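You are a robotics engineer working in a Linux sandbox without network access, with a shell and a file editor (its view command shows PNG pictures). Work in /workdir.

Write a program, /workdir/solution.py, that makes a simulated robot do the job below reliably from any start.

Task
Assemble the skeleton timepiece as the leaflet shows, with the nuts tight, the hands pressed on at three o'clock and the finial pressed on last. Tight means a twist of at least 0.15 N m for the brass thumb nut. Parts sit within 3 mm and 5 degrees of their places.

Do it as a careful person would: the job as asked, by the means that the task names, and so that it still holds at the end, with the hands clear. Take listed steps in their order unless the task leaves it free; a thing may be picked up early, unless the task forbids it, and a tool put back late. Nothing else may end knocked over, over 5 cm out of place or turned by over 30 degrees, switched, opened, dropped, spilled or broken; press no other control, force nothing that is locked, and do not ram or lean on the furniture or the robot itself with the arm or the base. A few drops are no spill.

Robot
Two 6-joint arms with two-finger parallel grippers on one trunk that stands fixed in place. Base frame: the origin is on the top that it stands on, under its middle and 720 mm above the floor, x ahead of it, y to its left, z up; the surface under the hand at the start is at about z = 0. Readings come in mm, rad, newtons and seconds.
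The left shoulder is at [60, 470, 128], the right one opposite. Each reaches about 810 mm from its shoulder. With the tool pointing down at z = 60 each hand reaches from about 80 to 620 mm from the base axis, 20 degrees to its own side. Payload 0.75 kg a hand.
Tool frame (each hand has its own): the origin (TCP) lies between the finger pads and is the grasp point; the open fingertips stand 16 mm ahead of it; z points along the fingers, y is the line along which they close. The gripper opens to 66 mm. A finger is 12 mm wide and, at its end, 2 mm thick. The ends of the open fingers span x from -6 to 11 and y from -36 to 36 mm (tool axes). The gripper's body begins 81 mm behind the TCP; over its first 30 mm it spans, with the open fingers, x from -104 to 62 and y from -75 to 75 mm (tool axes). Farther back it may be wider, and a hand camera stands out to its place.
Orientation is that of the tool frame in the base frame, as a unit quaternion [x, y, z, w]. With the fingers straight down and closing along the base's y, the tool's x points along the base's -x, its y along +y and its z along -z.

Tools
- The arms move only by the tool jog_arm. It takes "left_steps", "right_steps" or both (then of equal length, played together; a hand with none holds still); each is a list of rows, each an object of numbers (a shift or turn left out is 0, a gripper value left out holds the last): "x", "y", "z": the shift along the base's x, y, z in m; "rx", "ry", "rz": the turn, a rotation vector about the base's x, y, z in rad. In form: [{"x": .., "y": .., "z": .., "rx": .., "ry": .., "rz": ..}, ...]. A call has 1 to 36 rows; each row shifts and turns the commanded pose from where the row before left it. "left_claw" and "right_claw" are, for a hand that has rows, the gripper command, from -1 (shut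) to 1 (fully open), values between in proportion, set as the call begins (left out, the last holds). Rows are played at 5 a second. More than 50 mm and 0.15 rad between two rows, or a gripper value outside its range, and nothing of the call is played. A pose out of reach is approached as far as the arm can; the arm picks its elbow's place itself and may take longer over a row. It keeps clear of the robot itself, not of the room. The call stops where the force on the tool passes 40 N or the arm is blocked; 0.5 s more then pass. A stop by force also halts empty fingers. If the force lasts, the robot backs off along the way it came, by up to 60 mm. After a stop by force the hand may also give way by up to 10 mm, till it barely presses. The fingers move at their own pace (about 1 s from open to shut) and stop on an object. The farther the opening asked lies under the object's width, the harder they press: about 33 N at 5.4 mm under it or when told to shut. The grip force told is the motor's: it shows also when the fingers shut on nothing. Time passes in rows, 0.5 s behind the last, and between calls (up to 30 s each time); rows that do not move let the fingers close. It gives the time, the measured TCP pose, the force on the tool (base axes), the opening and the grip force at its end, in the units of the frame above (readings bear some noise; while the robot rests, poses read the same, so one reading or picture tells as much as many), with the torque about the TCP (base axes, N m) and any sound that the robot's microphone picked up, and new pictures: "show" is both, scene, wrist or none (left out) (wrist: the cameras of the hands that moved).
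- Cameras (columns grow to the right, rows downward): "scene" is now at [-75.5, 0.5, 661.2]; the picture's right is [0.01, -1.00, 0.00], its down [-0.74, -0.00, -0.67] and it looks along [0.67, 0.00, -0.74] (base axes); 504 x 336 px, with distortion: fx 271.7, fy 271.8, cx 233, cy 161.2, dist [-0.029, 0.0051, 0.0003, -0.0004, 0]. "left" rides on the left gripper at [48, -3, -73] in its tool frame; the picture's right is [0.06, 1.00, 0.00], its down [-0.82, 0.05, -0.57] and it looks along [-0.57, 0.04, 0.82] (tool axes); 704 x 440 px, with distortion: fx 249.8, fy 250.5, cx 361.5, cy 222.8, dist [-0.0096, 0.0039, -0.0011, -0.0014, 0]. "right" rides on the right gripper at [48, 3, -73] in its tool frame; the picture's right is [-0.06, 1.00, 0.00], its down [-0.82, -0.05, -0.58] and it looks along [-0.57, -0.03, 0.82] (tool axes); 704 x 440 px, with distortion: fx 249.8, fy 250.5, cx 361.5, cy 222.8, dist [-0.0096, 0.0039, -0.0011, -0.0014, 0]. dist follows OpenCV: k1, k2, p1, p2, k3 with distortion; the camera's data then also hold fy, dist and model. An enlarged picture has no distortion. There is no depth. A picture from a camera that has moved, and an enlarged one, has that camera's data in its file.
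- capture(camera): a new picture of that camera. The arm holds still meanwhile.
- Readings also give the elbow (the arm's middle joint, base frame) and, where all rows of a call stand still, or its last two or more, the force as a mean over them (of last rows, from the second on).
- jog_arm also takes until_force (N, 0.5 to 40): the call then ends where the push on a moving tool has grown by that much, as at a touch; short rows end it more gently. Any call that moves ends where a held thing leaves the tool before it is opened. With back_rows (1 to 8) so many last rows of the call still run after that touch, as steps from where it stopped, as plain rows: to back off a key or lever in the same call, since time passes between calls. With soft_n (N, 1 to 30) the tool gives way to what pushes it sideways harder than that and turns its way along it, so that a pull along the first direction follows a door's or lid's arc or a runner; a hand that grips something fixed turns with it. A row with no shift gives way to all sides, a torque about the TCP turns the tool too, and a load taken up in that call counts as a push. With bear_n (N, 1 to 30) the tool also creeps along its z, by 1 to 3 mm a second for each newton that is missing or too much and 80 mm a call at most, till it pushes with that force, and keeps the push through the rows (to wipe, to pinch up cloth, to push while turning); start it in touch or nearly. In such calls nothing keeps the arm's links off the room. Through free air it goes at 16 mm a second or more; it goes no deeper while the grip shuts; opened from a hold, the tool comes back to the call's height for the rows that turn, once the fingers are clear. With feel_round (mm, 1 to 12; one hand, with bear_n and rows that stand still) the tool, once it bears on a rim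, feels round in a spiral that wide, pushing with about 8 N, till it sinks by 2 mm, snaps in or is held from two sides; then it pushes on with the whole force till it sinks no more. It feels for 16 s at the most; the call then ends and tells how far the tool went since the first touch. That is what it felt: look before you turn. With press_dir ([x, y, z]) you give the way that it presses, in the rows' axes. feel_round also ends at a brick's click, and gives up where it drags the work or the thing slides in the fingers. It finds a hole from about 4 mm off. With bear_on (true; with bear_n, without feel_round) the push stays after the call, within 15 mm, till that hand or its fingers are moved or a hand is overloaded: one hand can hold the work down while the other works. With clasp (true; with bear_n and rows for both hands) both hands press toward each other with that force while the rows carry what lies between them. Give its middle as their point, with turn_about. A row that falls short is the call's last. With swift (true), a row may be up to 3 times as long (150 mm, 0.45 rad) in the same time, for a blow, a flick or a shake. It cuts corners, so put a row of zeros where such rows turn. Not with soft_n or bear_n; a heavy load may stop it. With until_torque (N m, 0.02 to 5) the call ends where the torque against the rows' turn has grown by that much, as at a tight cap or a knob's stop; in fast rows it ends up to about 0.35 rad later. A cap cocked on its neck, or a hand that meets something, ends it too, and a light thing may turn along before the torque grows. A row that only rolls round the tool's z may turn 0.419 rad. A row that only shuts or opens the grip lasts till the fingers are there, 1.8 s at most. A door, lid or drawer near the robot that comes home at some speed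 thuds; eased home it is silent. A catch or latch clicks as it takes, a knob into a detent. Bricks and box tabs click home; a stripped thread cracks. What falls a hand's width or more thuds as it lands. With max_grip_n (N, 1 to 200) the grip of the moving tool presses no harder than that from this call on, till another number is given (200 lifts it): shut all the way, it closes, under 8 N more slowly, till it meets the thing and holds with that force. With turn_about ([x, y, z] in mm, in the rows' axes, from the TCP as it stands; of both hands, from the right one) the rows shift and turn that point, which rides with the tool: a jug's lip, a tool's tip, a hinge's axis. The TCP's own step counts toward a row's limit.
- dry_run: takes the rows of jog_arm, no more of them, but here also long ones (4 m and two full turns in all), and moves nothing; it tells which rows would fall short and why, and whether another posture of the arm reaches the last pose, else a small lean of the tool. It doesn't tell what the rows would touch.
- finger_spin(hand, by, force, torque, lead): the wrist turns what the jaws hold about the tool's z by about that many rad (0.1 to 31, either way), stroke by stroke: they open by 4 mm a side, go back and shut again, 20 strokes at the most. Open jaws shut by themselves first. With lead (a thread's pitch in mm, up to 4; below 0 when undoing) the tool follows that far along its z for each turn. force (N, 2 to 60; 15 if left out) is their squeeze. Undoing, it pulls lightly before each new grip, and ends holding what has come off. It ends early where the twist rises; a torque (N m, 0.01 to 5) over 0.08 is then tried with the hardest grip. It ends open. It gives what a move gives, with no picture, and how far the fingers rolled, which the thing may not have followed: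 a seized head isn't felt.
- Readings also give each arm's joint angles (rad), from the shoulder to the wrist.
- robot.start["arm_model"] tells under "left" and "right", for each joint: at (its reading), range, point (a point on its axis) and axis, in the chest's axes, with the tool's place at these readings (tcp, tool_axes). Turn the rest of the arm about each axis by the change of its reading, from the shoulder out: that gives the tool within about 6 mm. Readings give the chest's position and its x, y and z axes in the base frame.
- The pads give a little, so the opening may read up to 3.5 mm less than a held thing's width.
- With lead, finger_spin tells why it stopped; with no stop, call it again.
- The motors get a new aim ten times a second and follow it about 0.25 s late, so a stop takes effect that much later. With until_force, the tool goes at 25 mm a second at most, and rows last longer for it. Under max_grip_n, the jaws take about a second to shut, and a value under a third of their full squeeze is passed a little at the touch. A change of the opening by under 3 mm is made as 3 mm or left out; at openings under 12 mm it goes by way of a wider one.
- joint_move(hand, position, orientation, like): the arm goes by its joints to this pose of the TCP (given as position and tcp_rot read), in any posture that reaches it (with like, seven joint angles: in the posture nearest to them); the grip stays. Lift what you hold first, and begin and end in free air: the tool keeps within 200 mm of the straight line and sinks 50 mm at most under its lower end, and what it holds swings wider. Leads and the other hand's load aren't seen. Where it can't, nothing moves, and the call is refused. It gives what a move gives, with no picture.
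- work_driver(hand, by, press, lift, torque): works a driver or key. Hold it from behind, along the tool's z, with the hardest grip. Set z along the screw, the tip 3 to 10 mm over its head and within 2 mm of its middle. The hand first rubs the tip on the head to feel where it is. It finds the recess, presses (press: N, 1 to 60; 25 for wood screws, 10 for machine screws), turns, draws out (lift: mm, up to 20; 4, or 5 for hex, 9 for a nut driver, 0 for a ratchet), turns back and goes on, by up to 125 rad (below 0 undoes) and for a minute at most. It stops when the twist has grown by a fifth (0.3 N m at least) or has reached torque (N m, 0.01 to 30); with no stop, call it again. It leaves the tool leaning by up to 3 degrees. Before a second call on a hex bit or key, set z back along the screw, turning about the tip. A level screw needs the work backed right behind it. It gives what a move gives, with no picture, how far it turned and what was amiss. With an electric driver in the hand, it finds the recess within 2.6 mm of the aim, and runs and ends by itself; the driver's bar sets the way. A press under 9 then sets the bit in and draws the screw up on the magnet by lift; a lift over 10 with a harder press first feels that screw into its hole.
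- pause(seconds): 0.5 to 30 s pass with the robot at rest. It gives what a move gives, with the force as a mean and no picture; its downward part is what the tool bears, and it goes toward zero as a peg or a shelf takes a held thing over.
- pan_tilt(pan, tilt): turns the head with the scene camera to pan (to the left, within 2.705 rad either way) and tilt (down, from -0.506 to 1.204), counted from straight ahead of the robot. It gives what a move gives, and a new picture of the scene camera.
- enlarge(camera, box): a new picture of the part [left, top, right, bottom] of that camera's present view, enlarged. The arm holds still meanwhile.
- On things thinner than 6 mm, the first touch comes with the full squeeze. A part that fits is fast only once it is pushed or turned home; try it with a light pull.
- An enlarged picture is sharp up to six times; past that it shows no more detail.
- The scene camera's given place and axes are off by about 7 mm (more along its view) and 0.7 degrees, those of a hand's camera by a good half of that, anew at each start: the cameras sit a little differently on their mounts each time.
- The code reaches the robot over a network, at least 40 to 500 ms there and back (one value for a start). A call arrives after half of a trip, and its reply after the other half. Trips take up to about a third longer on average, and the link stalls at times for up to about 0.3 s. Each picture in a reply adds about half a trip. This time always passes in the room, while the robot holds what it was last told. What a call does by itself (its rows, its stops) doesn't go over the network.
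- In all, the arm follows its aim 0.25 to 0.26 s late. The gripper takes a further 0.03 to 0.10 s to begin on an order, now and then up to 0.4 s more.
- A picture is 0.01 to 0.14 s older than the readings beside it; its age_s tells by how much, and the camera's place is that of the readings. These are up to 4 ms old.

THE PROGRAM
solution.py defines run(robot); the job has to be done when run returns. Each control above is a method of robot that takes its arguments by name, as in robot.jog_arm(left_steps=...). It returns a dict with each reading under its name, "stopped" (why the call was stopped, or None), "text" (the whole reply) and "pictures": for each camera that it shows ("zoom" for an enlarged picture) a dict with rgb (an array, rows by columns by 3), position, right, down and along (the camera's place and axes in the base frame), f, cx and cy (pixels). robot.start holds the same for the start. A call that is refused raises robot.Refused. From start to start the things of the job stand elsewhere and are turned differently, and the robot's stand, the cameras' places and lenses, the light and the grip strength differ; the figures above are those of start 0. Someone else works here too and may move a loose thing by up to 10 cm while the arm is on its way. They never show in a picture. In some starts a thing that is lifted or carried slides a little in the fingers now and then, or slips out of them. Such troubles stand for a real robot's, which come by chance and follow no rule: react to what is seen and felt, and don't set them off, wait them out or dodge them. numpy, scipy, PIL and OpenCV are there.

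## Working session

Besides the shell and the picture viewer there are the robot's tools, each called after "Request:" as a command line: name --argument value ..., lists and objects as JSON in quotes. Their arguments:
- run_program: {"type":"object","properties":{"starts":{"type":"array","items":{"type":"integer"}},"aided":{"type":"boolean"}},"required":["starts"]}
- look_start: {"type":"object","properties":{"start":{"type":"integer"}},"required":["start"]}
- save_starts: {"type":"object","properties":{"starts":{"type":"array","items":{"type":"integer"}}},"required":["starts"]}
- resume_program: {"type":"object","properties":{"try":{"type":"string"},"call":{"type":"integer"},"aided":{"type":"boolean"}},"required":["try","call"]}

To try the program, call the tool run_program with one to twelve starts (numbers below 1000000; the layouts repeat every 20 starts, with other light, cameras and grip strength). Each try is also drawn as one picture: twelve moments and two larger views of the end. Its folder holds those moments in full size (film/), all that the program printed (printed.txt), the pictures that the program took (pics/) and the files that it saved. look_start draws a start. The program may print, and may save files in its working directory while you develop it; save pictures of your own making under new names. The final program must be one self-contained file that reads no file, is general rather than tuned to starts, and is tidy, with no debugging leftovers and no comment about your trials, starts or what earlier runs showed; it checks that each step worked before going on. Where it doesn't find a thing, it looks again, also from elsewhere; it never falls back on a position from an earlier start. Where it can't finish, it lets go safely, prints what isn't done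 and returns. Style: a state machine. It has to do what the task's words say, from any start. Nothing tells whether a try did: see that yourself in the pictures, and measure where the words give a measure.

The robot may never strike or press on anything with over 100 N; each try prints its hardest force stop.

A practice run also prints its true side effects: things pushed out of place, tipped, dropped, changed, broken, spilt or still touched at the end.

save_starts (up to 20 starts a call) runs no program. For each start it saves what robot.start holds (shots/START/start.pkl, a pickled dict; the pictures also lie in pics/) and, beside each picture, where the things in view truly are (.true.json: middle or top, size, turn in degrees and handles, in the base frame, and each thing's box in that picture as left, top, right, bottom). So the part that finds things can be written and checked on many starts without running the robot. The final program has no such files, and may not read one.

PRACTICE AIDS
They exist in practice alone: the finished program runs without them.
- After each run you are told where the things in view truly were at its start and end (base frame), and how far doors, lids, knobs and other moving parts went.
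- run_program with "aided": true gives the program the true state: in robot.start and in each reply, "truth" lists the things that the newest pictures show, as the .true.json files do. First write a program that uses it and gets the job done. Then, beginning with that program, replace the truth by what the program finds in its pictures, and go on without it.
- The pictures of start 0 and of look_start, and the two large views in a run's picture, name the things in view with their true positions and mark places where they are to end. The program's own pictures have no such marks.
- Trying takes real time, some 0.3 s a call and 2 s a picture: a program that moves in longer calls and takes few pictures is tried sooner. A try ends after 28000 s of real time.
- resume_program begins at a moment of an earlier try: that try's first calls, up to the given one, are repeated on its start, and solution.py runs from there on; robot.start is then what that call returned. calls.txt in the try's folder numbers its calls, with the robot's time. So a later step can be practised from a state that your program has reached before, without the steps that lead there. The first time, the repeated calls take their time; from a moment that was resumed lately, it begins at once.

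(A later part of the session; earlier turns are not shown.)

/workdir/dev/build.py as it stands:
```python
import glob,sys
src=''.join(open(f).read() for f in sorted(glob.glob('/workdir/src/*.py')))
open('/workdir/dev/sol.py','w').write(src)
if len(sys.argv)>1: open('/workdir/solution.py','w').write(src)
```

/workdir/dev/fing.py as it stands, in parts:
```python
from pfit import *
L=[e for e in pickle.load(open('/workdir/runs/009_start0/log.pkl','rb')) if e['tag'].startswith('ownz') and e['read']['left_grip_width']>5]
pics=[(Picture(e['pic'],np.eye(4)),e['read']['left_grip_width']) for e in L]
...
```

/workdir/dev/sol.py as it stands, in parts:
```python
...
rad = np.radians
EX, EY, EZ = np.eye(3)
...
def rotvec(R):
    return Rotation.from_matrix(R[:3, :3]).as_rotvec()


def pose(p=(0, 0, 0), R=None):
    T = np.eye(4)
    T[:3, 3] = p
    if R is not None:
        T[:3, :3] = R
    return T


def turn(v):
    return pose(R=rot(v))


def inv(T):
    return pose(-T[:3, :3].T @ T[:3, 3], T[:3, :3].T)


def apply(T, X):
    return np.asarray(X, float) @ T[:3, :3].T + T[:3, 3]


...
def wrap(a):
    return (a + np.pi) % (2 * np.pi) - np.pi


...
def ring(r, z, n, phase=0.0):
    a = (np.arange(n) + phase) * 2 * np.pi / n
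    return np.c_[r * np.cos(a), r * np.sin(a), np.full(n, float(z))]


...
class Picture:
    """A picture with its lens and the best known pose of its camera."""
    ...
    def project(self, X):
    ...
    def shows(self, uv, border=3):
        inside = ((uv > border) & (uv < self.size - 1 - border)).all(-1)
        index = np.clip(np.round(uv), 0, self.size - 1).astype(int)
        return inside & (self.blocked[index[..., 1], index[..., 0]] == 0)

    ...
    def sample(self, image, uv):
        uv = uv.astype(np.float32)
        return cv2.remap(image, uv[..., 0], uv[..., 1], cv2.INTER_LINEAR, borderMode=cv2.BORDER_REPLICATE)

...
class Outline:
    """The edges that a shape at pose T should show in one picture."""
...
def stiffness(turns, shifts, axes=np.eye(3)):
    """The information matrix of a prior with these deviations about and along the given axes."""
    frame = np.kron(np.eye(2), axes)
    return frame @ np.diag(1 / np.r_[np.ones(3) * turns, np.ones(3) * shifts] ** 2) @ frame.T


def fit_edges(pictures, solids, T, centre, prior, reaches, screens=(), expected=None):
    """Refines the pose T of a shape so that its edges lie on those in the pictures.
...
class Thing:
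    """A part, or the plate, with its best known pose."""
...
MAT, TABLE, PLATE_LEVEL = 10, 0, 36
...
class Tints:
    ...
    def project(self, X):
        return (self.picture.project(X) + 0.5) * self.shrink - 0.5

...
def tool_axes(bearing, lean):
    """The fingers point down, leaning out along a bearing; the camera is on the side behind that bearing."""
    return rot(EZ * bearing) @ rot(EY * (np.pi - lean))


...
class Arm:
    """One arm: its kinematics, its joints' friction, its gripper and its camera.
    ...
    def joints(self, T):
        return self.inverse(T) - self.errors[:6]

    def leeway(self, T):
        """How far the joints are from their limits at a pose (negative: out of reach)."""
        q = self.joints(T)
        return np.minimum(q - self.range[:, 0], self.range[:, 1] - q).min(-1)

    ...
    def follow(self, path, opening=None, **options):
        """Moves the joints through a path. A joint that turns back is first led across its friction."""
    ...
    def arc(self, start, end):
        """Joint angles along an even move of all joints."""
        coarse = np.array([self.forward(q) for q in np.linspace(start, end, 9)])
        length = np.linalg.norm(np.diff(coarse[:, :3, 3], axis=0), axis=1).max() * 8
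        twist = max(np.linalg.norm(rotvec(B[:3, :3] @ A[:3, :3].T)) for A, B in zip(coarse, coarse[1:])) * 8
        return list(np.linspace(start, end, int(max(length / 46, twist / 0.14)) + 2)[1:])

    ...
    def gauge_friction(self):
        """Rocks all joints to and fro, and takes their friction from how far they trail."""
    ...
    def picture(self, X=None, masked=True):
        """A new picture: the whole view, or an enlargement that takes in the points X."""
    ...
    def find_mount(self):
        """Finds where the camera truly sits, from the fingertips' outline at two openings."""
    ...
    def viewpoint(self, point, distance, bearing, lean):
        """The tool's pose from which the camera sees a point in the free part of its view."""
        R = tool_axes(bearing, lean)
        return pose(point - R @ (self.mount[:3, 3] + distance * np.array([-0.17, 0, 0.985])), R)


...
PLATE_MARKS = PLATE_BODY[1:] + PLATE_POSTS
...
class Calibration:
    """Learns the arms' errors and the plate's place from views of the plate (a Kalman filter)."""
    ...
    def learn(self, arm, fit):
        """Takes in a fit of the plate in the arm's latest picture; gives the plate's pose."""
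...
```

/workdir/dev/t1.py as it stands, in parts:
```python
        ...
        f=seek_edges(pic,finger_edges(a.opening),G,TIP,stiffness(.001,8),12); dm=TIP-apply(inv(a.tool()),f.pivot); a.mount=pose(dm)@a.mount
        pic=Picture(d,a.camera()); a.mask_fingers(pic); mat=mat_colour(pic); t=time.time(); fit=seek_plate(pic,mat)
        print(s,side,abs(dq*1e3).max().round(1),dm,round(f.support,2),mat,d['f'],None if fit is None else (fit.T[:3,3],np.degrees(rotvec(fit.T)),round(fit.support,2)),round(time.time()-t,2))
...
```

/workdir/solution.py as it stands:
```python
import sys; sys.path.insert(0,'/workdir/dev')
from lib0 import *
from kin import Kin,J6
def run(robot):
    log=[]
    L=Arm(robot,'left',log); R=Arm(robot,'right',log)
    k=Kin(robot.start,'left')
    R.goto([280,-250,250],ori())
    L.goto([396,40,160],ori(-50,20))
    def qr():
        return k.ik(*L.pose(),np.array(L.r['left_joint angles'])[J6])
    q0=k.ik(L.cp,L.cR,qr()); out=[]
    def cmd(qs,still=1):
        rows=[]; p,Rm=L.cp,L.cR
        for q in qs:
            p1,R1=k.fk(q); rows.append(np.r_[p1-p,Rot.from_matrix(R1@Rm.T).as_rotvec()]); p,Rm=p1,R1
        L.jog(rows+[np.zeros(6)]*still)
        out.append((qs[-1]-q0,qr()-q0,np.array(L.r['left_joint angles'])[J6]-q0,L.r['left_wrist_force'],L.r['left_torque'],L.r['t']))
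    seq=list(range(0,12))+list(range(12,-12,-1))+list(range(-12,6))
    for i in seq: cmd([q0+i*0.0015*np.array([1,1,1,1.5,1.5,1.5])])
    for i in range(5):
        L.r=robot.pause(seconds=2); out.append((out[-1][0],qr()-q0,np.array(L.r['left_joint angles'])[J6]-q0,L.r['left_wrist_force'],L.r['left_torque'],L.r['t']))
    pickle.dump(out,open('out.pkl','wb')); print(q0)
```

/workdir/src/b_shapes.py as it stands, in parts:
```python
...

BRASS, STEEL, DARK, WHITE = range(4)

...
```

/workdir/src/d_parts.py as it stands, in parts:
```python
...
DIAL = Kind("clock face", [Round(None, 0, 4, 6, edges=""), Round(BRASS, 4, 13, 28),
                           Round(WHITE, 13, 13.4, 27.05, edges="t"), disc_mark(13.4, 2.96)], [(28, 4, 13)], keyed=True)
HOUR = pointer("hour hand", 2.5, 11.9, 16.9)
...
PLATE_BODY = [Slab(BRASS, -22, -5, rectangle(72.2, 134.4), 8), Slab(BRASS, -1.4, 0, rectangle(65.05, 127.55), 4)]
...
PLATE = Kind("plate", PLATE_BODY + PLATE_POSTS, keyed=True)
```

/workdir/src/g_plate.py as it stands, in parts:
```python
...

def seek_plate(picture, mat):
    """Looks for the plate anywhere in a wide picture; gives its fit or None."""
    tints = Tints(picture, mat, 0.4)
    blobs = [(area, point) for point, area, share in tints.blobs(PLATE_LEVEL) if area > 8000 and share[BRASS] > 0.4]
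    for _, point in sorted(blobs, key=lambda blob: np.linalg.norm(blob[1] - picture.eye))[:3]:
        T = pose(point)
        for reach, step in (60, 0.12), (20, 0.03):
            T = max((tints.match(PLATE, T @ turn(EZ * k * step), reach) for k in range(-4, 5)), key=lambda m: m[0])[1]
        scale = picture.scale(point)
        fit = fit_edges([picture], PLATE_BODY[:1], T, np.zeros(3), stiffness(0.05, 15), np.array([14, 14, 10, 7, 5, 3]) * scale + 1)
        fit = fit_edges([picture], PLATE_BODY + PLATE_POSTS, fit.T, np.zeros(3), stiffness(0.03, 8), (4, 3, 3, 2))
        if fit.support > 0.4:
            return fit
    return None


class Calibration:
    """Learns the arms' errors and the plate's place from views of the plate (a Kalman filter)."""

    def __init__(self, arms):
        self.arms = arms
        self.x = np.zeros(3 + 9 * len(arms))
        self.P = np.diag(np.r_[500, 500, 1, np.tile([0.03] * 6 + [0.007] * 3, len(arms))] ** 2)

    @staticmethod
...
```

View /workdir/view/m.png

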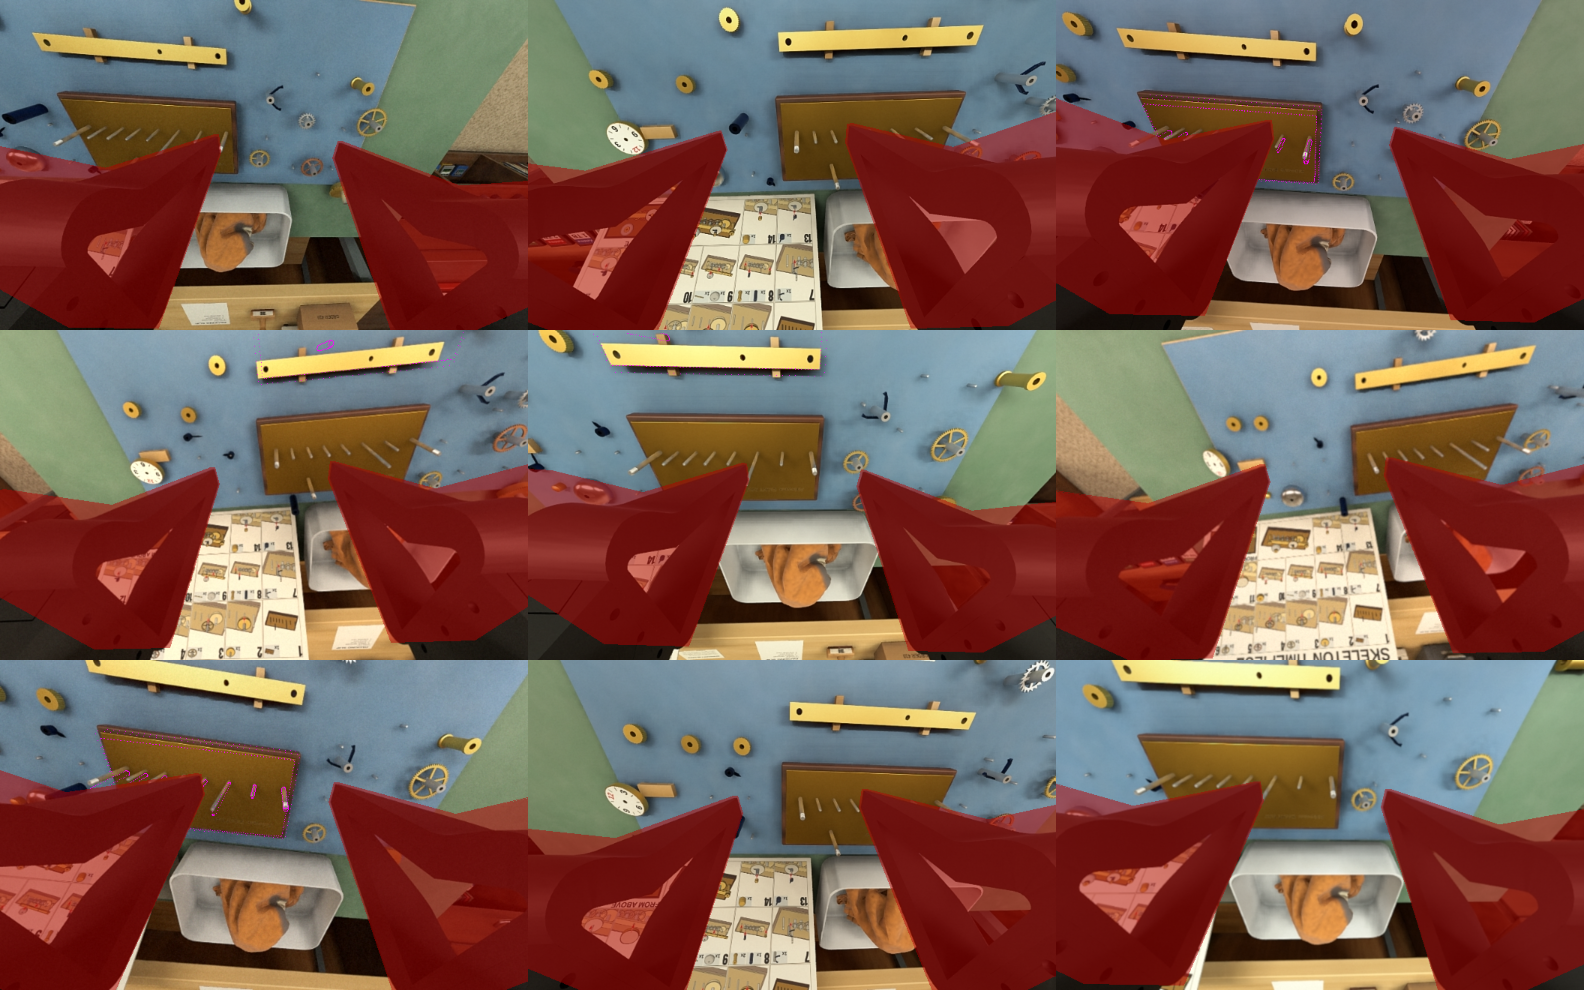

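```bash
cd /workdir/src; sed -i 's/BRASS, STEEL, DARK, WHITE = range(4)/BRASS, STEEL, DARK, GROUND = range(4)/' b_shapes.py; sed -i 's/Round(WHITE,/Round(STEEL,/' d_parts.py
cat > e_search.py <<'EOF'
# ----------------------------------------------------------- finding things

def ramp(x, zero, one):
    return np.clip((x - zero) / (one - zero), 0, 1)


def mat_colour(picture):
    """The colour of the blue mat in a picture, or None if too little of it shows."""
    rgb = picture.rgb[::4, ::4].reshape(-1, 3).astype(float)
    blue = (rgb[:, 2] > 1.2 * rgb[:, 0]) & (rgb[:, 2] > 0.97 * rgb[:, 1]) & (rgb[:, 1] > 55)
    return np.median(rgb[blue], axis=0) if blue.mean() > 0.04 else None


class Plan:
    """A picture laid out on a level round a point, each cell rated as brass, steel, dark or ground."""

    def __init__(self, picture, mat, centre, half, density):
        self.picture, self.level, self.density = picture, centre[2], density
        self.origin = centre[:2] - half
        g = np.arange(int(2 * half * density)) / density
        uv = picture.project(np.dstack(np.meshgrid(self.origin[0] + g, self.origin[1] + g) + (np.full((len(g),) * 2, self.level),)))
        self.seen = picture.shows(uv, 0)
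        blur = max(0.5 * picture.scale(centre) / density, 0.5)
        rgb = picture.sample(cv2.GaussianBlur(picture.rgb.astype(np.float32), (0, 0), blur), uv)
        r, g, b = np.moveaxis(np.log((rgb + 6) / (mat + 6)), 2, 0)
        red, yellow = ramp(r - g, 0.06, 0.18), ramp(b - g, -0.4, -0.65)
        dark = ramp(r, -0.8, -1.15) * (1 - red * yellow)
        share = np.dstack([red * yellow, red * (1 - yellow) * (1 - dark), dark, (1 - red) * (1 - dark)])
        self.share = share * self.seen[..., None]
        worth = share - 0.4 * share[..., GROUND:] - [0.3, 0.1, 0.3, 0.35]
        self.worth = (worth * self.seen[..., None]).astype(np.float32)

    def cells(self, X):
        eye = self.picture.eye
        X = eye + (X - eye) * ((self.level - eye[2]) / np.minimum(X[:, 2:] - eye[2], -20))
        return (X[:, :2] - self.origin) * self.density

    def stamp(self, kind, T):
        """A painting of a part at pose T with ground round it, and the cell where its corner lies."""
        eye, border = apply(inv(T), self.picture.eye), int(np.ceil((1.5 + 0.08 * kind.radius) * self.density))
        cells = self.cells(apply(T, kind.corners))
        corner = np.floor(cells.min(0)).astype(int) - border
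        image = np.zeros(tuple((np.ceil(cells.max(0)).astype(int) - corner + border + 1)[::-1]) + (4,), np.float32)

        def outline(X):
            return cv2.convexHull(np.round((self.cells(apply(T, X)) - corner) * 8).astype(np.int32))

        for solid, corners in sorted(kind.painted, key=lambda item: -abs(eye[2] - (item[0].z0 + item[0].z1) / 2)):
            outlines = [outline(corners)]
            if solid.bore:
                outlines.append(outline(ring(solid.bore, solid.z1 if eye[2] > solid.z0 else solid.z0, 16)))
            cv2.fillPoly(image, outlines, tuple(np.eye(4)[solid.colour]), shift=3)
            if 0 < solid.bore < 5:
                cv2.fillConvexPoly(image, outlines[1], (0, 0.3, 0.7, 0), shift=3)
        body = image.sum(2)
        image[..., GROUND] = cv2.dilate(body, np.ones((2 * border + 1,) * 2, np.uint8)) - body
        return image, corner

    def match(self, kind, T, reach):
        """Slides a part's painting by up to `reach` mm; gives the area that it explains (mm2) and its pose."""
        stamp, corner = self.stamp(kind, T)
        n = int(np.ceil(reach * self.density))
        shift = np.float32([[1, 0, n - corner[0]], [0, 1, n - corner[1]]])
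        window = cv2.warpAffine(self.worth, shift, (stamp.shape[1] + 2 * n, stamp.shape[0] + 2 * n), flags=cv2.INTER_NEAREST)
        _, best, _, place = cv2.minMaxLoc(cv2.matchTemplate(window, stamp, cv2.TM_CCORR))
        height = self.picture.eye[2]
        nearness = (height - apply(T, kind.centre)[2]) / (height - self.level)
        return best / self.density ** 2, pose(np.r_[(np.array(place) - n) / self.density * nearness, 0]) @ T

    def blobs(self):
        """Patches that are neither mat nor table: (middle, area in mm2, share of each colour)."""
        mask = (self.seen & (self.share[..., GROUND] < 0.5)).astype(np.uint8)
        count, labels, stats, middles = cv2.connectedComponentsWithStats(mask)
        return [(np.r_[self.origin + middles[i] / self.density, self.level],
                 stats[i, cv2.CC_STAT_AREA] / self.density ** 2, self.share[labels == i].mean(0)) for i in range(1, count)]


EOF
python - <<'EOF'
s=open('g_plate.py').read()
a=s.index('def seek_plate'); b=s.index('class Calibration')
s=s[:a]+'''def seek_plate(picture, mat, near, reach):
    """Looks for the plate in a wide picture, within reach of a pose; gives its fit or None."""
    plan, T = Plan(picture, mat, near[:3, 3], reach + 190, 0.35), near
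    for reach, step in (reach, 0.12), (20, 0.03):
        area, T = max((plan.match(PLATE, T @ turn(EZ * k * step), reach) for k in range(-4, 5)), key=lambda m: m[0])
    if area < 9000:
        return None
    scale = picture.scale(T[:3, 3])
    reaches = np.round(np.array([12, 12, 9, 6, 4, 3]) * scale) + 1
    fit = fit_edges([picture], PLATE_BODY[:1], T, np.zeros(3), stiffness(0.05, 15), reaches)
    fit = fit_edges([picture], PLATE.solids, fit.T, np.zeros(3), stiffness(0.03, 8), (4, 3, 3, 2))
    return fit if fit.support > 0.4 else None


'''+s[b:]
open('g_plate.py','w').write(s)
EOF
cd ..; python dev/build.py; cd dev; sed -i 's/seek_plate(pic,mat)/seek_plate(pic,mat,pose([400,0,36]),150)/; s/print(s,side,abs(dq\*1e3).max().round(1),dm,round(f.support,2),mat,d\[.f.\],/print(s,side,/' t1.py; python t1.py | sed 's/array//g'
```

```text
0 left (([411.68, -11.01,  41.53]), ([-2.02,  0.43, -0.85]), 0.85) 0.52
0 right (([431.  ,  -3.89,  37.38]), ([-1.48, -3.11, -1.3 ]), 0.84) 0.33
1 left (([424.79,   9.98,  32.38]), ([ 2.86, -2.16, -0.34]), 0.89) 0.23
1 right (([415.33,  -1.14,  35.38]), ([-0.86,  0.54,  1.94]), 0.8) 0.54
2 left (([415.77,   3.72,  36.39]), ([-0.61,  2.08,  2.41]), 0.83) 0.53
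2 right (([396.86, -11.24,  26.92]), ([-1.93,  2.59,  4.37]), 0.83) 0.49
3 left (([420.62,   1.02,  35.92]), ([ 2.1 , -1.24, -4.25]), 0.81) 0.44
3 right (([442.55, -24.19,  34.19]), ([-3.98, -3.48, -6.15]), 0.85) 0.46
4 left (([421.93, -52.85,  37.66]), ([-0.48, -0.05,  1.3 ]), 0.79) 0.36
4 right (([403.69, -29.28,  45.9 ]), ([ 2.57, -0.49,  2.77]), 0.87) 0.46
5 left (([420.08,   3.11,  32.42]), ([ 1.37, -0.33, -0.09]), 0.81) 0.44
5 right (([415.3 ,  -1.28,  37.53]), ([ 0.88,  0.55, -2.26]), 0.82) 0.22
6 left (([406.39, -21.88,  37.81]), ([-2.59, -0.46, -2.19]), 0.48) 0.39
6 right (([410.62,   7.02,  40.97]), ([-0.07, -0.72,  2.17]), 0.74) 0.46
7 left (([415.49,   0.33,  32.71]), ([ 0.31,  0.76, -0.44]), 0.85) 0.5
7 right (([426.91, -11.19,  33.54]), ([-0.83, -2.16, -2.23]), 0.83) 0.34
8 left (([392.2 ,  -7.85,  25.36]), ([-6.12, -7.19, -3.14]), 0.4) 0.3
8 right (([424.34,  10.8 ,  43.87]), ([ 0.2 , -3.03,  1.88]), 0.86) 0.52
9 left (([412.24,  -5.52,  38.35]), ([-0.36,  0.5 , -1.98]), 0.84) 0.31
9 right (([432.91,  -7.72,  40.97]), ([-0.97, -2.94, -2.69]), 0.86) 0.55
10 left (([417.73,  -3.38,  37.76]), ([ 0.24, -0.75, -2.04]), 0.84) 0.5
10 right (([429.23, -12.76,  34.26]), ([-3.15, -2.11,  0.87]), 0.8) 0.54
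11 left (([421.78, -52.97,  40.2 ]), ([-0.4 , -0.93,  0.87]), 0.83) 0.48
11 right (([416.06, -24.19,  39.19]), ([ 1.96, -0.65, -0.57]), 0.45) 0.42
12 left (([390.71,  46.87,  29.62]), ([-2.26,  1.26, -0.39]), 0.47) 0.19
12 right (([420.74,  61.86,  46.9 ]), ([ 0.84, -2.01,  2.06]), 0.83) 0.19
13 left (([433.59,   0.14,  35.43]), ([ 0.95, -2.21,  1.62]), 0.8) 0.4
13 right (([408.28,   5.75,  36.26]), ([-0.32,  0.03,  5.94]), 0.82) 0.33
14 left (([408.26,  -7.48,  41.  ]), ([-2.84, -0.13,  1.1 ]), 0.67) 0.22
14 right (([409.44, -13.25,  31.25]), ([-0.37,  0.5 , -1.63]), 0.5) 0.28
15 left (([430.43,  57.12,  38.76]), ([ 1.9 , -3.19,  0.22]), 0.86) 0.28
15 right (([422.9 ,  50.88,  35.44]), ([-0.98, -1.66,  0.58]), 0.85) 0.28
16 left (([409.64, -17.68,  35.73]), ([-2.35,  0.57,  0.48]), 0.47) 0.31
16 right (([411.27,   9.34,  39.75]), ([1.31, 0.75, 1.85]), 0.83) 0.27
17 left (([412.52,  -2.94,  36.97]), ([-0.87,  0.65, -0.07]), 0.76) 0.29
17 right (([403.94,  -1.92,  31.18]), ([-1.98,  0.69,  6.18]), 0.83) 0.3
18 left None 0.32
18 right (([363.53,  -8.02,  32.87]), ([-1.21,  1.51,  0.42]), 0.81) 0.32
19 left (([422.86,   2.87,  36.54]), ([ 1.31, -1.22, -0.45]), 0.8) 0.26
19 right (([423.65,  -2.79,  40.28]), ([ 1.29, -0.63, -4.9 ]), 0.83) 0.31
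```

View /workdir/view/m.png

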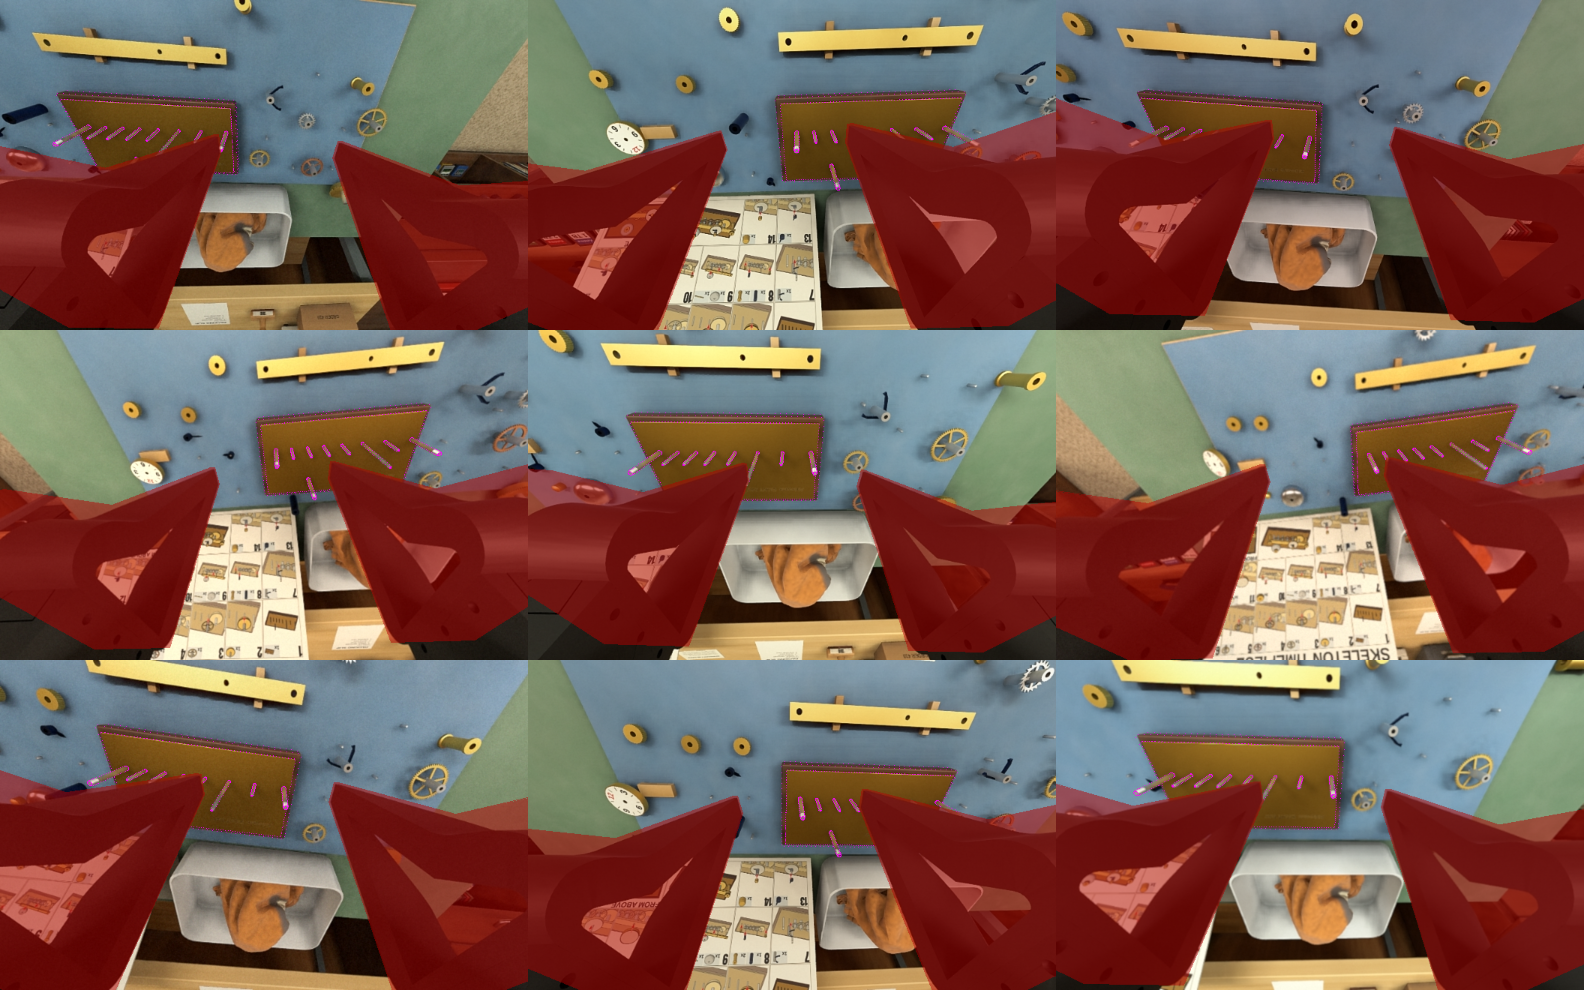

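```bash
cd /workdir/src; python - <<'EOF'
s=open('g_plate.py').read()
s=s.replace('''    fit = fit_edges([picture], PLATE.solids, fit.T, np.zeros(3), stiffness(0.03, 8), (4, 3, 3, 2))
    return fit if fit.support > 0.4 else None
''','''    guesses = [fit.T @ pose(shift) for shift in np.vstack([np.zeros(3), 5 * np.eye(3), -5 * np.eye(3)])]
    fit = max((fit_edges([picture], PLATE.solids, T, np.zeros(3), stiffness(0.05, 10), (6, 5, 4, 3, 3, 2)) for T in guesses),
              key=lambda fit: fit.support)
    return fit if fit.support > 0.6 else None
''')
open('g_plate.py','w').write(s)
EOF
cat > z_job.py <<'EOF'
# --------------------------------------------------------------------- job

class Job:
    def __init__(self, robot):
        self.robot = robot
        self.arms = [Arm(robot, "left"), Arm(robot, "right")]
        self.calibration = Calibration(self.arms)
        self.plate = Thing(PLATE, pose([400, 0, PLATE_LEVEL]))

    def rest_pose(self, arm):
        point = arm.shoulder * [1, 0.8, 0] + [240, 0, 270]
        return pose(point, tool_axes(arm.bearing(point), 0))

    def travel(self, arm, T):
        arm.follow(arm.arc(arm.q, arm.joints(T)))

    def view(self, arm, point, distance, bearing, lean):
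        for extra in rad(np.arange(0, 50, 5)):
            for pull in (0, 0.3, 0.6, 1):
                T = arm.viewpoint(point, distance, bearing + pull * wrap(arm.bearing(point) - bearing), lean + extra)
                if arm.leeway(T) > 0.15:
                    self.travel(arm, T)
                    return True
        return False

    def calibrate(self):
        for arm in self.arms:
            self.travel(arm, self.rest_pose(arm))
        for arm in self.arms:
            arm.find_mount()
            s = -arm.sign
            first = True
            for spot, distance, bearing, lean in (((0, 0), 330, 0, 10), ((0, 60), 230, -50, 15), ((0, 0), 250, -90, 40), ((0, -30), 200, -20, 35),
                                                  ((0, 60), 280, -150, 0), ((0, 40), 330, 40, 5), ((-20, 30), 170, -60, 25)):
                point = apply(self.plate.T, [spot[0], s * spot[1], 20])
                if not self.view(arm, point, distance, s * rad(bearing), rad(lean)):
                    print("no view", spot, distance, bearing)
                    continue
                fit = seek_plate(arm.picture(), arm.mat, self.plate.T, 150 if first else 40)
                if fit is None:
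                    print("no plate")
                    continue
                first = False
                picture = arm.picture(apply(fit.T, PLATE.corners))
                fit = fit_edges([picture], PLATE_MARKS, fit.T, np.zeros(3), stiffness(0.02, 5), (6, 4, 3, 2, 2))
                print(arm.side, (fit.T[:3, 3] - self.plate.T[:3, 3]).round(1), np.degrees(rotvec(fit.T @ inv(self.plate.T))).round(2), round(fit.support, 2))
                self.plate.T = self.calibration.learn(arm, fit)
            arm.gauge_friction()
            print(arm.side, "play", arm.play.round(4), np.degrees(arm.errors).round(2), self.plate.T[:3, 3].round(1))
            for y in (130, 380):
                for x in (200, 350, 500):
                    self.view(arm, np.array([x, s * y, 20]), 330, 0, rad(5))
                    arm.picture()
            self.travel(arm, self.rest_pose(arm))


def run(robot):
    Job(robot).calibrate()
EOF
cat > ../dev/tail.py <<'EOF'


# ======================================================= DEV TAIL (not part of the final program)
import pickle as _pk, sys as _sys, time as _time, traceback as _tb
np.set_printoptions(suppress=True, linewidth=170, precision=2)
_LOG = []
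_state = dict(calls=0, truth=None, t=0)


class _Spy:
    def __init__(self, robot):
        self._r = robot; self.start = robot.start; self.Refused = robot.Refused

    def __getattr__(self, name):
        f = getattr(self._r, name)

        def call(**kw):
            r = f(**kw); _state['calls'] += 1; _state['t'] = r.get('t', _state['t'])
            if r.get('truth'): _state['truth'] = r['truth']
            if r.get('stopped'): print('   [stopped #%d %s] %s' % (_state['calls'], name, r['stopped']))
            _state['last'] = r
            return r
        return call


_picture = Arm.picture


def _logged(self, X=None, masked=True):
    p = _picture(self, X, masked); d = dict(list(_state['last']['pictures'].values())[0])
    d['rgb'] = cv2.imencode('.png', d['rgb'])[1]
    _LOG.append(dict(tag=_sys._getframe(1).f_code.co_name, call=_state['calls'], side=self.side, data=d, camera=p.camera, wide=X is None, q=self.q.copy(), aim=self.aim.copy(),
                     tool=self.tool(), opening=self.opening, mat=self.mat, mount=self.mount, errors=self.errors.copy(), blocked=cv2.imencode('.png', p.blocked)[1], truth=_state['last'].get('truth')))
    return p


Arm.picture = _logged
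_run = run


def run(robot):
    t0 = _time.time()
    try:
        (_experiment if '_experiment' in globals() else _run)(_Spy(robot))
    except Exception:
        _tb.print_exc(file=_sys.stdout)
    finally:
        _pk.dump(_LOG, open('log.pkl', 'wb'))
        print('calls', _state['calls'], 'pictures', len(_LOG), 'robot time', _state['t'], 'wall', round(_time.time() - t0), 'cpu', round(_time.process_time()))
EOF
cat > ../dev/build.py <<'EOF'
"""build.py            -> dev/sol.py only
build.py dev [exp.py] -> solution.py with dev tail (and an experiment)
build.py final        -> clean solution.py"""
import glob,sys
src=''.join(open(f).read() for f in sorted(glob.glob('/workdir/src/*.py')))
open('/workdir/dev/sol.py','w').write(src)
if len(sys.argv)>1:
    if sys.argv[1]=='dev': src+=open('/workdir/dev/tail.py').read()+''.join(open(f).read() for f in sys.argv[2:])
    open('/workdir/solution.py','w').write(src)
EOF
cd ..; python dev/build.py dev
```

```text
(no output)
```

Request:
run_program --starts '[0,9,17]' --aided true

```text
start 0: the program ran to its end; ended at 96 s after 86 calls; force stops 0; side effects: none; picture: runs/011_start0/film.png
truly, at the start (base frame, mm): mainspring barrel middle [544.0, 378.0, 29.0], turned -170.0 degrees; center wheel middle [367.0, 378.0, 32.0], turned -173.0 degrees; third wheel middle [466.0, 286.0, 32.0], turned 130.0 degrees; fourth wheel middle [447.0, 178.0, 32.0], turned 26.0 degrees; escape wheel middle [366.0, 255.0, 32.0], turned -90.0 degrees; pallet anchor middle [331.0, 197.0, 32.0], turned -90.0 degrees; brass pillar middle [306.0, 335.0, 33.0], turned -90.0 degrees; brass pillar middle [221.0, 150.0, 33.0], turned 66.0 degrees; bridge bar middle [281.0, 0.0, 24.0], turned -90.0 degrees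; clock face middle [404.0, -383.0, 17.0], turned -66.0 degrees; bell stem middle [379.0, -190.0, 35.0], turned -122.0 degrees; steel bell middle [481.0, -270.0, 20.0], turned -90.0 degrees; brass thumb nut middle [257.0, -182.0, 17.0], turned 125.0 degrees; brass thumb nut middle [326.0, -260.0, 17.0], turned -90.0 degrees; brass thumb nut middle [316.0, -375.0, 17.0], turned 177.0 degrees; short hour pointer middle [506.0, -158.0, 15.0], turned 28.0 degrees
truly, at the end (base frame, mm): mainspring barrel middle [544.0, 378.0, 29.0], turned -170.0 degrees; center wheel middle [367.0, 378.0, 32.0], turned -173.0 degrees; third wheel middle [466.0, 286.0, 32.0], turned 130.0 degrees; fourth wheel middle [447.0, 178.0, 32.0], turned 26.0 degrees; escape wheel middle [366.0, 255.0, 32.0], turned -90.0 degrees; pallet anchor middle [331.0, 197.0, 32.0], turned -90.0 degrees; brass pillar middle [306.0, 335.0, 33.0], turned -90.0 degrees; brass pillar middle [221.0, 150.0, 33.0], turned 66.0 degrees; bridge bar middle [281.0, 0.0, 24.0], turned -90.0 degrees; clock face middle [404.0, -383.0, 17.0], turned -66.0 degrees; bell stem middle [379.0, -190.0, 35.0], turned -122.0 degrees; steel bell middle [481.0, -270.0, 20.0], turned -90.0 degrees; brass thumb nut middle [257.0, -182.0, 17.0], turned 125.0 degrees; brass thumb nut middle [326.0, -260.0, 17.0], turned -90.0 degrees; brass thumb nut middle [316.0, -375.0, 17.0], turned 177.0 degrees; short hour pointer middle [506.0, -158.0, 15.0], turned 28.0 degrees
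left [14.4 -9.5  1.8] [-1.4   0.76 -1.35] 0.85
left [-1.6  1.3 -0.2] [-0.23 -0.25  0.24] 0.84
left [-1.  -1.5 -0.3] [-0.05 -0.01 -0.29] 0.8
left [-0.2  0.3  0.3] [-0.02 -0.09  0.11] 0.81
left [-0.1  0.5 -0.2] [-0.04 -0.07  0.  ] 0.84
left [-0.   0.9  0.4] [0.11 0.13 0.02] 0.85
left [ 0.2 -0.5 -0.2] [-0.01  0.1  -0.11] 0.75
left play [0.   0.01 0.01 0.   0.   0.  ] [ 0.    0.47 -0.47 -1.66  0.88  0.89 -0.    0.09 -0.04] [422.    2.4  36. ]
right [ 7.7 -2.3  1.6] [-0.7  -2.24 -2.31] 0.85
right [-0.4 -1.1 -0.4] [ 0.07 -0.1  -0.17] 0.85
right [-0.4  0.8  0.5] [ 0.22  0.06 -0.03] 0.79
right [ 1.1 -1.3  0.1] [-0.2  -0.24 -0.2 ] 0.82
right [0.1 0.4 0.3] [ 0.12 -0.07 -0.04] 0.86
right [ 0.7 -0.1 -0.1] [-0.09 -0.06 -0.01] 0.85
right [ 0.3 -0.1 -0.2] [-0.11  0.25  0.01] 0.78
right play [0.   0.01 0.   0.01 0.01 0.  ] [-1.19  0.16 -0.26  2.56  0.88 -1.81 -0.34  0.12 -0.1 ] [418.8   0.7  36. ]
calls 86 pictures 44 robot time 96.3 wall 93 cpu 14

start 9: the program ran to its end; ended at 94 s after 86 calls; force stops 0; side effects: none; picture: runs/011_start9/film.png
truly, at the start (base frame, mm): mainspring barrel middle [459.0, 387.0, 32.0], turned 35.0 degrees; center wheel middle [370.0, 318.0, 32.0], turned 5.0 degrees; third wheel middle [452.0, 260.0, 32.0], turned -48.0 degrees; fourth wheel middle [411.0, 190.0, 32.0], turned -90.0 degrees; escape wheel middle [203.0, 160.0, 32.0], turned -130.0 degrees; pallet anchor middle [356.0, 216.0, 32.0], turned -107.0 degrees; brass pillar middle [319.0, 378.0, 33.0], turned -122.0 degrees; brass pillar middle [320.0, 123.0, 33.0], turned -9.0 degrees; bridge bar middle [281.0, 0.0, 24.0], turned -90.0 degrees; clock face middle [375.0, -313.0, 20.0], turned -1.0 degrees; bell stem middle [439.0, -193.0, 35.0], turned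 145.0 degrees; steel bell middle [439.0, -402.0, 17.0], turned 9.0 degrees; brass thumb nut middle [326.0, -190.0, 17.0], turned -90.0 degrees; brass thumb nut middle [326.0, -260.0, 17.0], turned -90.0 degrees; brass thumb nut middle [316.0, -330.0, 17.0], turned -90.0 degrees; short hour pointer middle [336.0, -157.0, 15.0], turned -172.0 degrees
truly, at the end (base frame, mm): mainspring barrel middle [459.0, 387.0, 32.0], turned 35.0 degrees; third wheel middle [452.0, 260.0, 32.0], turned -48.0 degrees; fourth wheel middle [411.0, 190.0, 32.0], turned -90.0 degrees; brass pillar middle [320.0, 123.0, 33.0], turned -9.0 degrees; bridge bar middle [281.0, 0.0, 24.0], turned -90.0 degrees; clock face middle [375.0, -313.0, 20.0], turned -1.0 degrees; bell stem middle [439.0, -193.0, 35.0], turned 145.0 degrees; steel bell middle [439.0, -402.0, 17.0], turned 9.0 degrees; brass thumb nut middle [326.0, -190.0, 17.0], turned -90.0 degrees; brass thumb nut middle [326.0, -260.0, 17.0], turned -90.0 degrees; brass thumb nut middle [316.0, -330.0, 17.0], turned -90.0 degrees; short hour pointer middle [336.0, -157.0, 15.0], turned -172.0 degrees; long minute pointer middle [401.0, -236.0, 15.0], turned -131.0 degrees; brass finial middle [452.0, -327.0, 17.0], turned -66.0 degrees; timepiece leaflet middle [640.0, -285.0, 133.0], turned -90.0 degrees
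left [17.8 -4.3  3.5] [ 0.17  0.02 -1.88] 0.85
left [-0.5  3.1 -0.5] [ 0.11 -0.58  0.18] 0.82
left [1.1 2.6 0.5] [ 0.36 -1.03  0.04] 0.69
left [-2.5 -1.1 -0.1] [-0.36  0.15 -0.05] 0.8
left [ 0.9 -0.  -1.2] [-0.04 -0.17 -0.03] 0.83
left [ 0.4  1.3 -0.4] [0.11 0.25 0.11] 0.84
left [-0.8 -1.4 -0.3] [-0.03  0.19 -0.21] 0.74
left play [0.   0.01 0.01 0.   0.   0.01] [-0.35  1.   -1.06 -0.09  0.91  2.08  0.1  -0.71 -0.12] [422.   -0.9  36. ]
right [4.3 0.4 0.1] [-0.56 -1.04 -3.3 ] 0.85
right [-0.9 -1.6 -0.3] [ 0.05 -0.09 -0.13] 0.85
right [-1.  -0.4 -0.1] [-0.15 -0.09  0.08] 0.76
right [ 3.7 -1.3  0.3] [-0.48 -0.45 -0.33] 0.83
right [-2.5  0.5 -0.4] [ 0.04  0.39 -0.12] 0.82
right [1.9 0.2 0.6] [-0.11 -0.2   0.02] 0.85
right [-0.   0.1 -0.1] [-0.11  0.24  0.07] 0.77
right play [0.   0.01 0.   0.   0.01 0.  ] [-1.14 -0.13  0.08  2.11  0.45 -2.93 -0.01 -0.17 -0.14] [420.2  -0.3  36. ]
calls 86 pictures 44 robot time 93.6 wall 96 cpu 14

start 17: the program ran to its end; ended at 104 s after 85 calls; force stops 0; side effects: none; picture: runs/011_start17/film.png
truly, at the start (base frame, mm): mainspring barrel middle [529.0, 327.0, 32.0], turned 92.0 degrees; center wheel middle [379.0, 426.0, 20.0], turned 128.0 degrees; third wheel middle [360.0, 317.0, 32.0], turned -103.0 degrees; fourth wheel middle [426.0, 175.0, 32.0], turned 16.0 degrees; escape wheel middle [228.0, 96.0, 32.0], turned -72.0 degrees; pallet anchor middle [495.0, 210.0, 32.0], turned -116.0 degrees; brass pillar middle [313.0, 422.0, 8.0], turned 179.0 degrees; brass pillar middle [187.0, -19.0, 23.0], turned -41.0 degrees; bridge bar middle [281.0, 0.0, 24.0], turned -90.0 degrees; clock face middle [350.0, -316.0, 17.0], turned 85.0 degrees; bell stem middle [396.0, -209.0, 35.0], turned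 -149.0 degrees; steel bell middle [483.0, -257.0, 20.0], turned -79.0 degrees; brass thumb nut middle [250.0, -177.0, 17.0], turned 64.0 degrees; brass thumb nut middle [326.0, -260.0, 17.0], turned -90.0 degrees; brass thumb nut middle [327.0, -379.0, 17.0], turned -147.0 degrees; short hour pointer middle [352.0, -192.0, 15.0], turned 140.0 degrees
truly, at the end (base frame, mm): mainspring barrel middle [529.0, 327.0, 32.0], turned 92.0 degrees; center wheel middle [379.0, 426.0, 20.0], turned 128.0 degrees; third wheel middle [360.0, 317.0, 32.0], turned -103.0 degrees; fourth wheel middle [426.0, 175.0, 32.0], turned 16.0 degrees; escape wheel middle [228.0, 96.0, 32.0], turned -72.0 degrees; pallet anchor middle [495.0, 210.0, 32.0], turned -116.0 degrees; brass pillar middle [313.0, 422.0, 8.0], turned 179.0 degrees; brass pillar middle [187.0, -19.0, 23.0], turned -41.0 degrees; bridge bar middle [281.0, 0.0, 24.0], turned -90.0 degrees; clock face middle [350.0, -316.0, 17.0], turned 85.0 degrees; bell stem middle [396.0, -209.0, 35.0], turned -149.0 degrees; steel bell middle [483.0, -257.0, 20.0], turned -79.0 degrees; brass thumb nut middle [250.0, -177.0, 17.0], turned 64.0 degrees; brass thumb nut middle [326.0, -260.0, 17.0], turned -90.0 degrees; brass thumb nut middle [327.0, -379.0, 17.0], turned -147.0 degrees; short hour pointer middle [352.0, -192.0, 15.0], turned 140.0 degrees
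left [12.1 -2.  -0.6] [-0.36  1.42 -0.25] 0.8
left [0.6 1.2 0.5] [-0.07 -0.38  0.17] 0.79
no plate
left [-2.4 -0.9 -0.8] [-0.23  0.2  -0.16] 0.77
left [ 0.6  1.1 -0.5] [-0.33 -0.19 -0.07] 0.82
left [ 0.8 -0.   0.1] [0.27 0.16 0.07] 0.81
left [-0.9  0.3 -0.2] [ 0.34  0.21 -0.09] 0.71
left play [0.   0.01 0.01 0.   0.   0.  ] [-1.34  0.11  0.1  -1.64 -0.06  0.52  0.25 -0.38 -0.04] [434.   12.5  36. ]
right [-10.1 -27.3  -1.2] [-3.82 -0.54  3.13] 0.82
right [-0.8 -2.   0.1] [ 0.21 -0.19  0.28] 0.86
right [-0.7 -2.  -1.6] [-0.38 -0.32  0.62] 0.78
right [-0.   1.7  0.5] [-0.07 -0.08 -0.05] 0.82
right [-0.2  0.2  0.4] [-0.02 -0.07  0.02] 0.85
right [0.3 0.9 0.4] [-0.    0.05  0.  ] 0.83
right [-0.4 -0.1 -0.2] [-0.16  0.22  0.22] 0.77
right play [0.   0.01 0.01 0.   0.   0.  ] [ 0.15  0.44 -0.46  0.93 -2.1   5.42  0.14 -0.19  0.32] [423.9   5.4  36. ]
calls 85 pictures 43 robot time 104.0 wall 99 cpu 14
```

```bash
cd /workdir
cat > dev/lg.py <<'EOF'
import sys; sys.path.insert(0,'/workdir/dev')
from sol import *
import pickle,time,glob
np.set_printoptions(suppress=True,linewidth=170,precision=2)
def load(run): return pickle.load(open(glob.glob(f'/workdir/runs/{run}')[0]+'/log.pkl','rb'))
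def pic(e):
    d=dict(e['data']); d['rgb']=cv2.imdecode(d['rgb'],1); p=Picture(d,e['camera']); p.blocked=cv2.imdecode(e['blocked'],0); return p
def draw(p,items=(),screens=(),text=''):
    im=p.rgb[:,:,::-1].copy()
    for k,(solids,T) in enumerate(items):
        for u in Outline(p,solids,T,screens).uv: cv2.circle(im,tuple(np.round(u*4).astype(int)),4,[(255,0,255),(0,255,0),(0,0,255)][k%3],-1,cv2.LINE_AA,2)
    cv2.putText(im,text,(3,22),0,.8,(0,255,255),2); return im
def sheet(ims,cols,w=400,name='m'):
    ims=[cv2.resize(i,(w,int(w*ims[0].shape[0]/ims[0].shape[1])),interpolation=cv2.INTER_AREA) for i in ims]
    while len(ims)%cols: ims.append(ims[0]*0)
    cv2.imwrite(f'/workdir/view/{name}.png',np.vstack([np.hstack(ims[i:i+cols]) for i in range(0,len(ims),cols)]))
EOF
cat > dev/t2.py <<'EOF'
from lg import *
ims=[]
for run in('011_start0','011_start9','011_start17'):
    L=[e for e in load(run) if e['wide']]; 
    idx=[i for i,e in enumerate(L) if (i+1==len(L) or L[i+1]['call']-e['call']==2 or L[i+1]['side']!=e['side'])]
    tot=0;W=0;C=0
    for i in idx:
        p=pic(L[i]); pl=Plan(p,L[i]['mat'],np.array([400,0,15.]),620,.5)
        g=np.arange(pl.seen.shape[0])/.5; d2=(pl.origin[0]+g-p.eye[0])[None]**2+(pl.origin[1]+g-p.eye[1])[:,None]**2
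        w=pl.seen*(1+d2/300**2)**-6*np.minimum(cv2.distanceTransform(pl.seen.astype(np.uint8),cv2.DIST_L2,3)/15,1)**2
        tot=tot+w[...,None]*pl.share; W=W+w
    S=tot/np.maximum(W,1e-9)[...,None]
    im=(S@np.array([[0,200,255],[255,255,255],[255,0,0],[60,60,60.]])).astype(np.uint8)
    ims.append(np.ascontiguousarray(im.transpose(1,0,2)[130:450][::-1,::-1])); print(len(idx))
sheet(ims,1,930)
EOF
python dev/t2.py
```

```text
12
12
13
```

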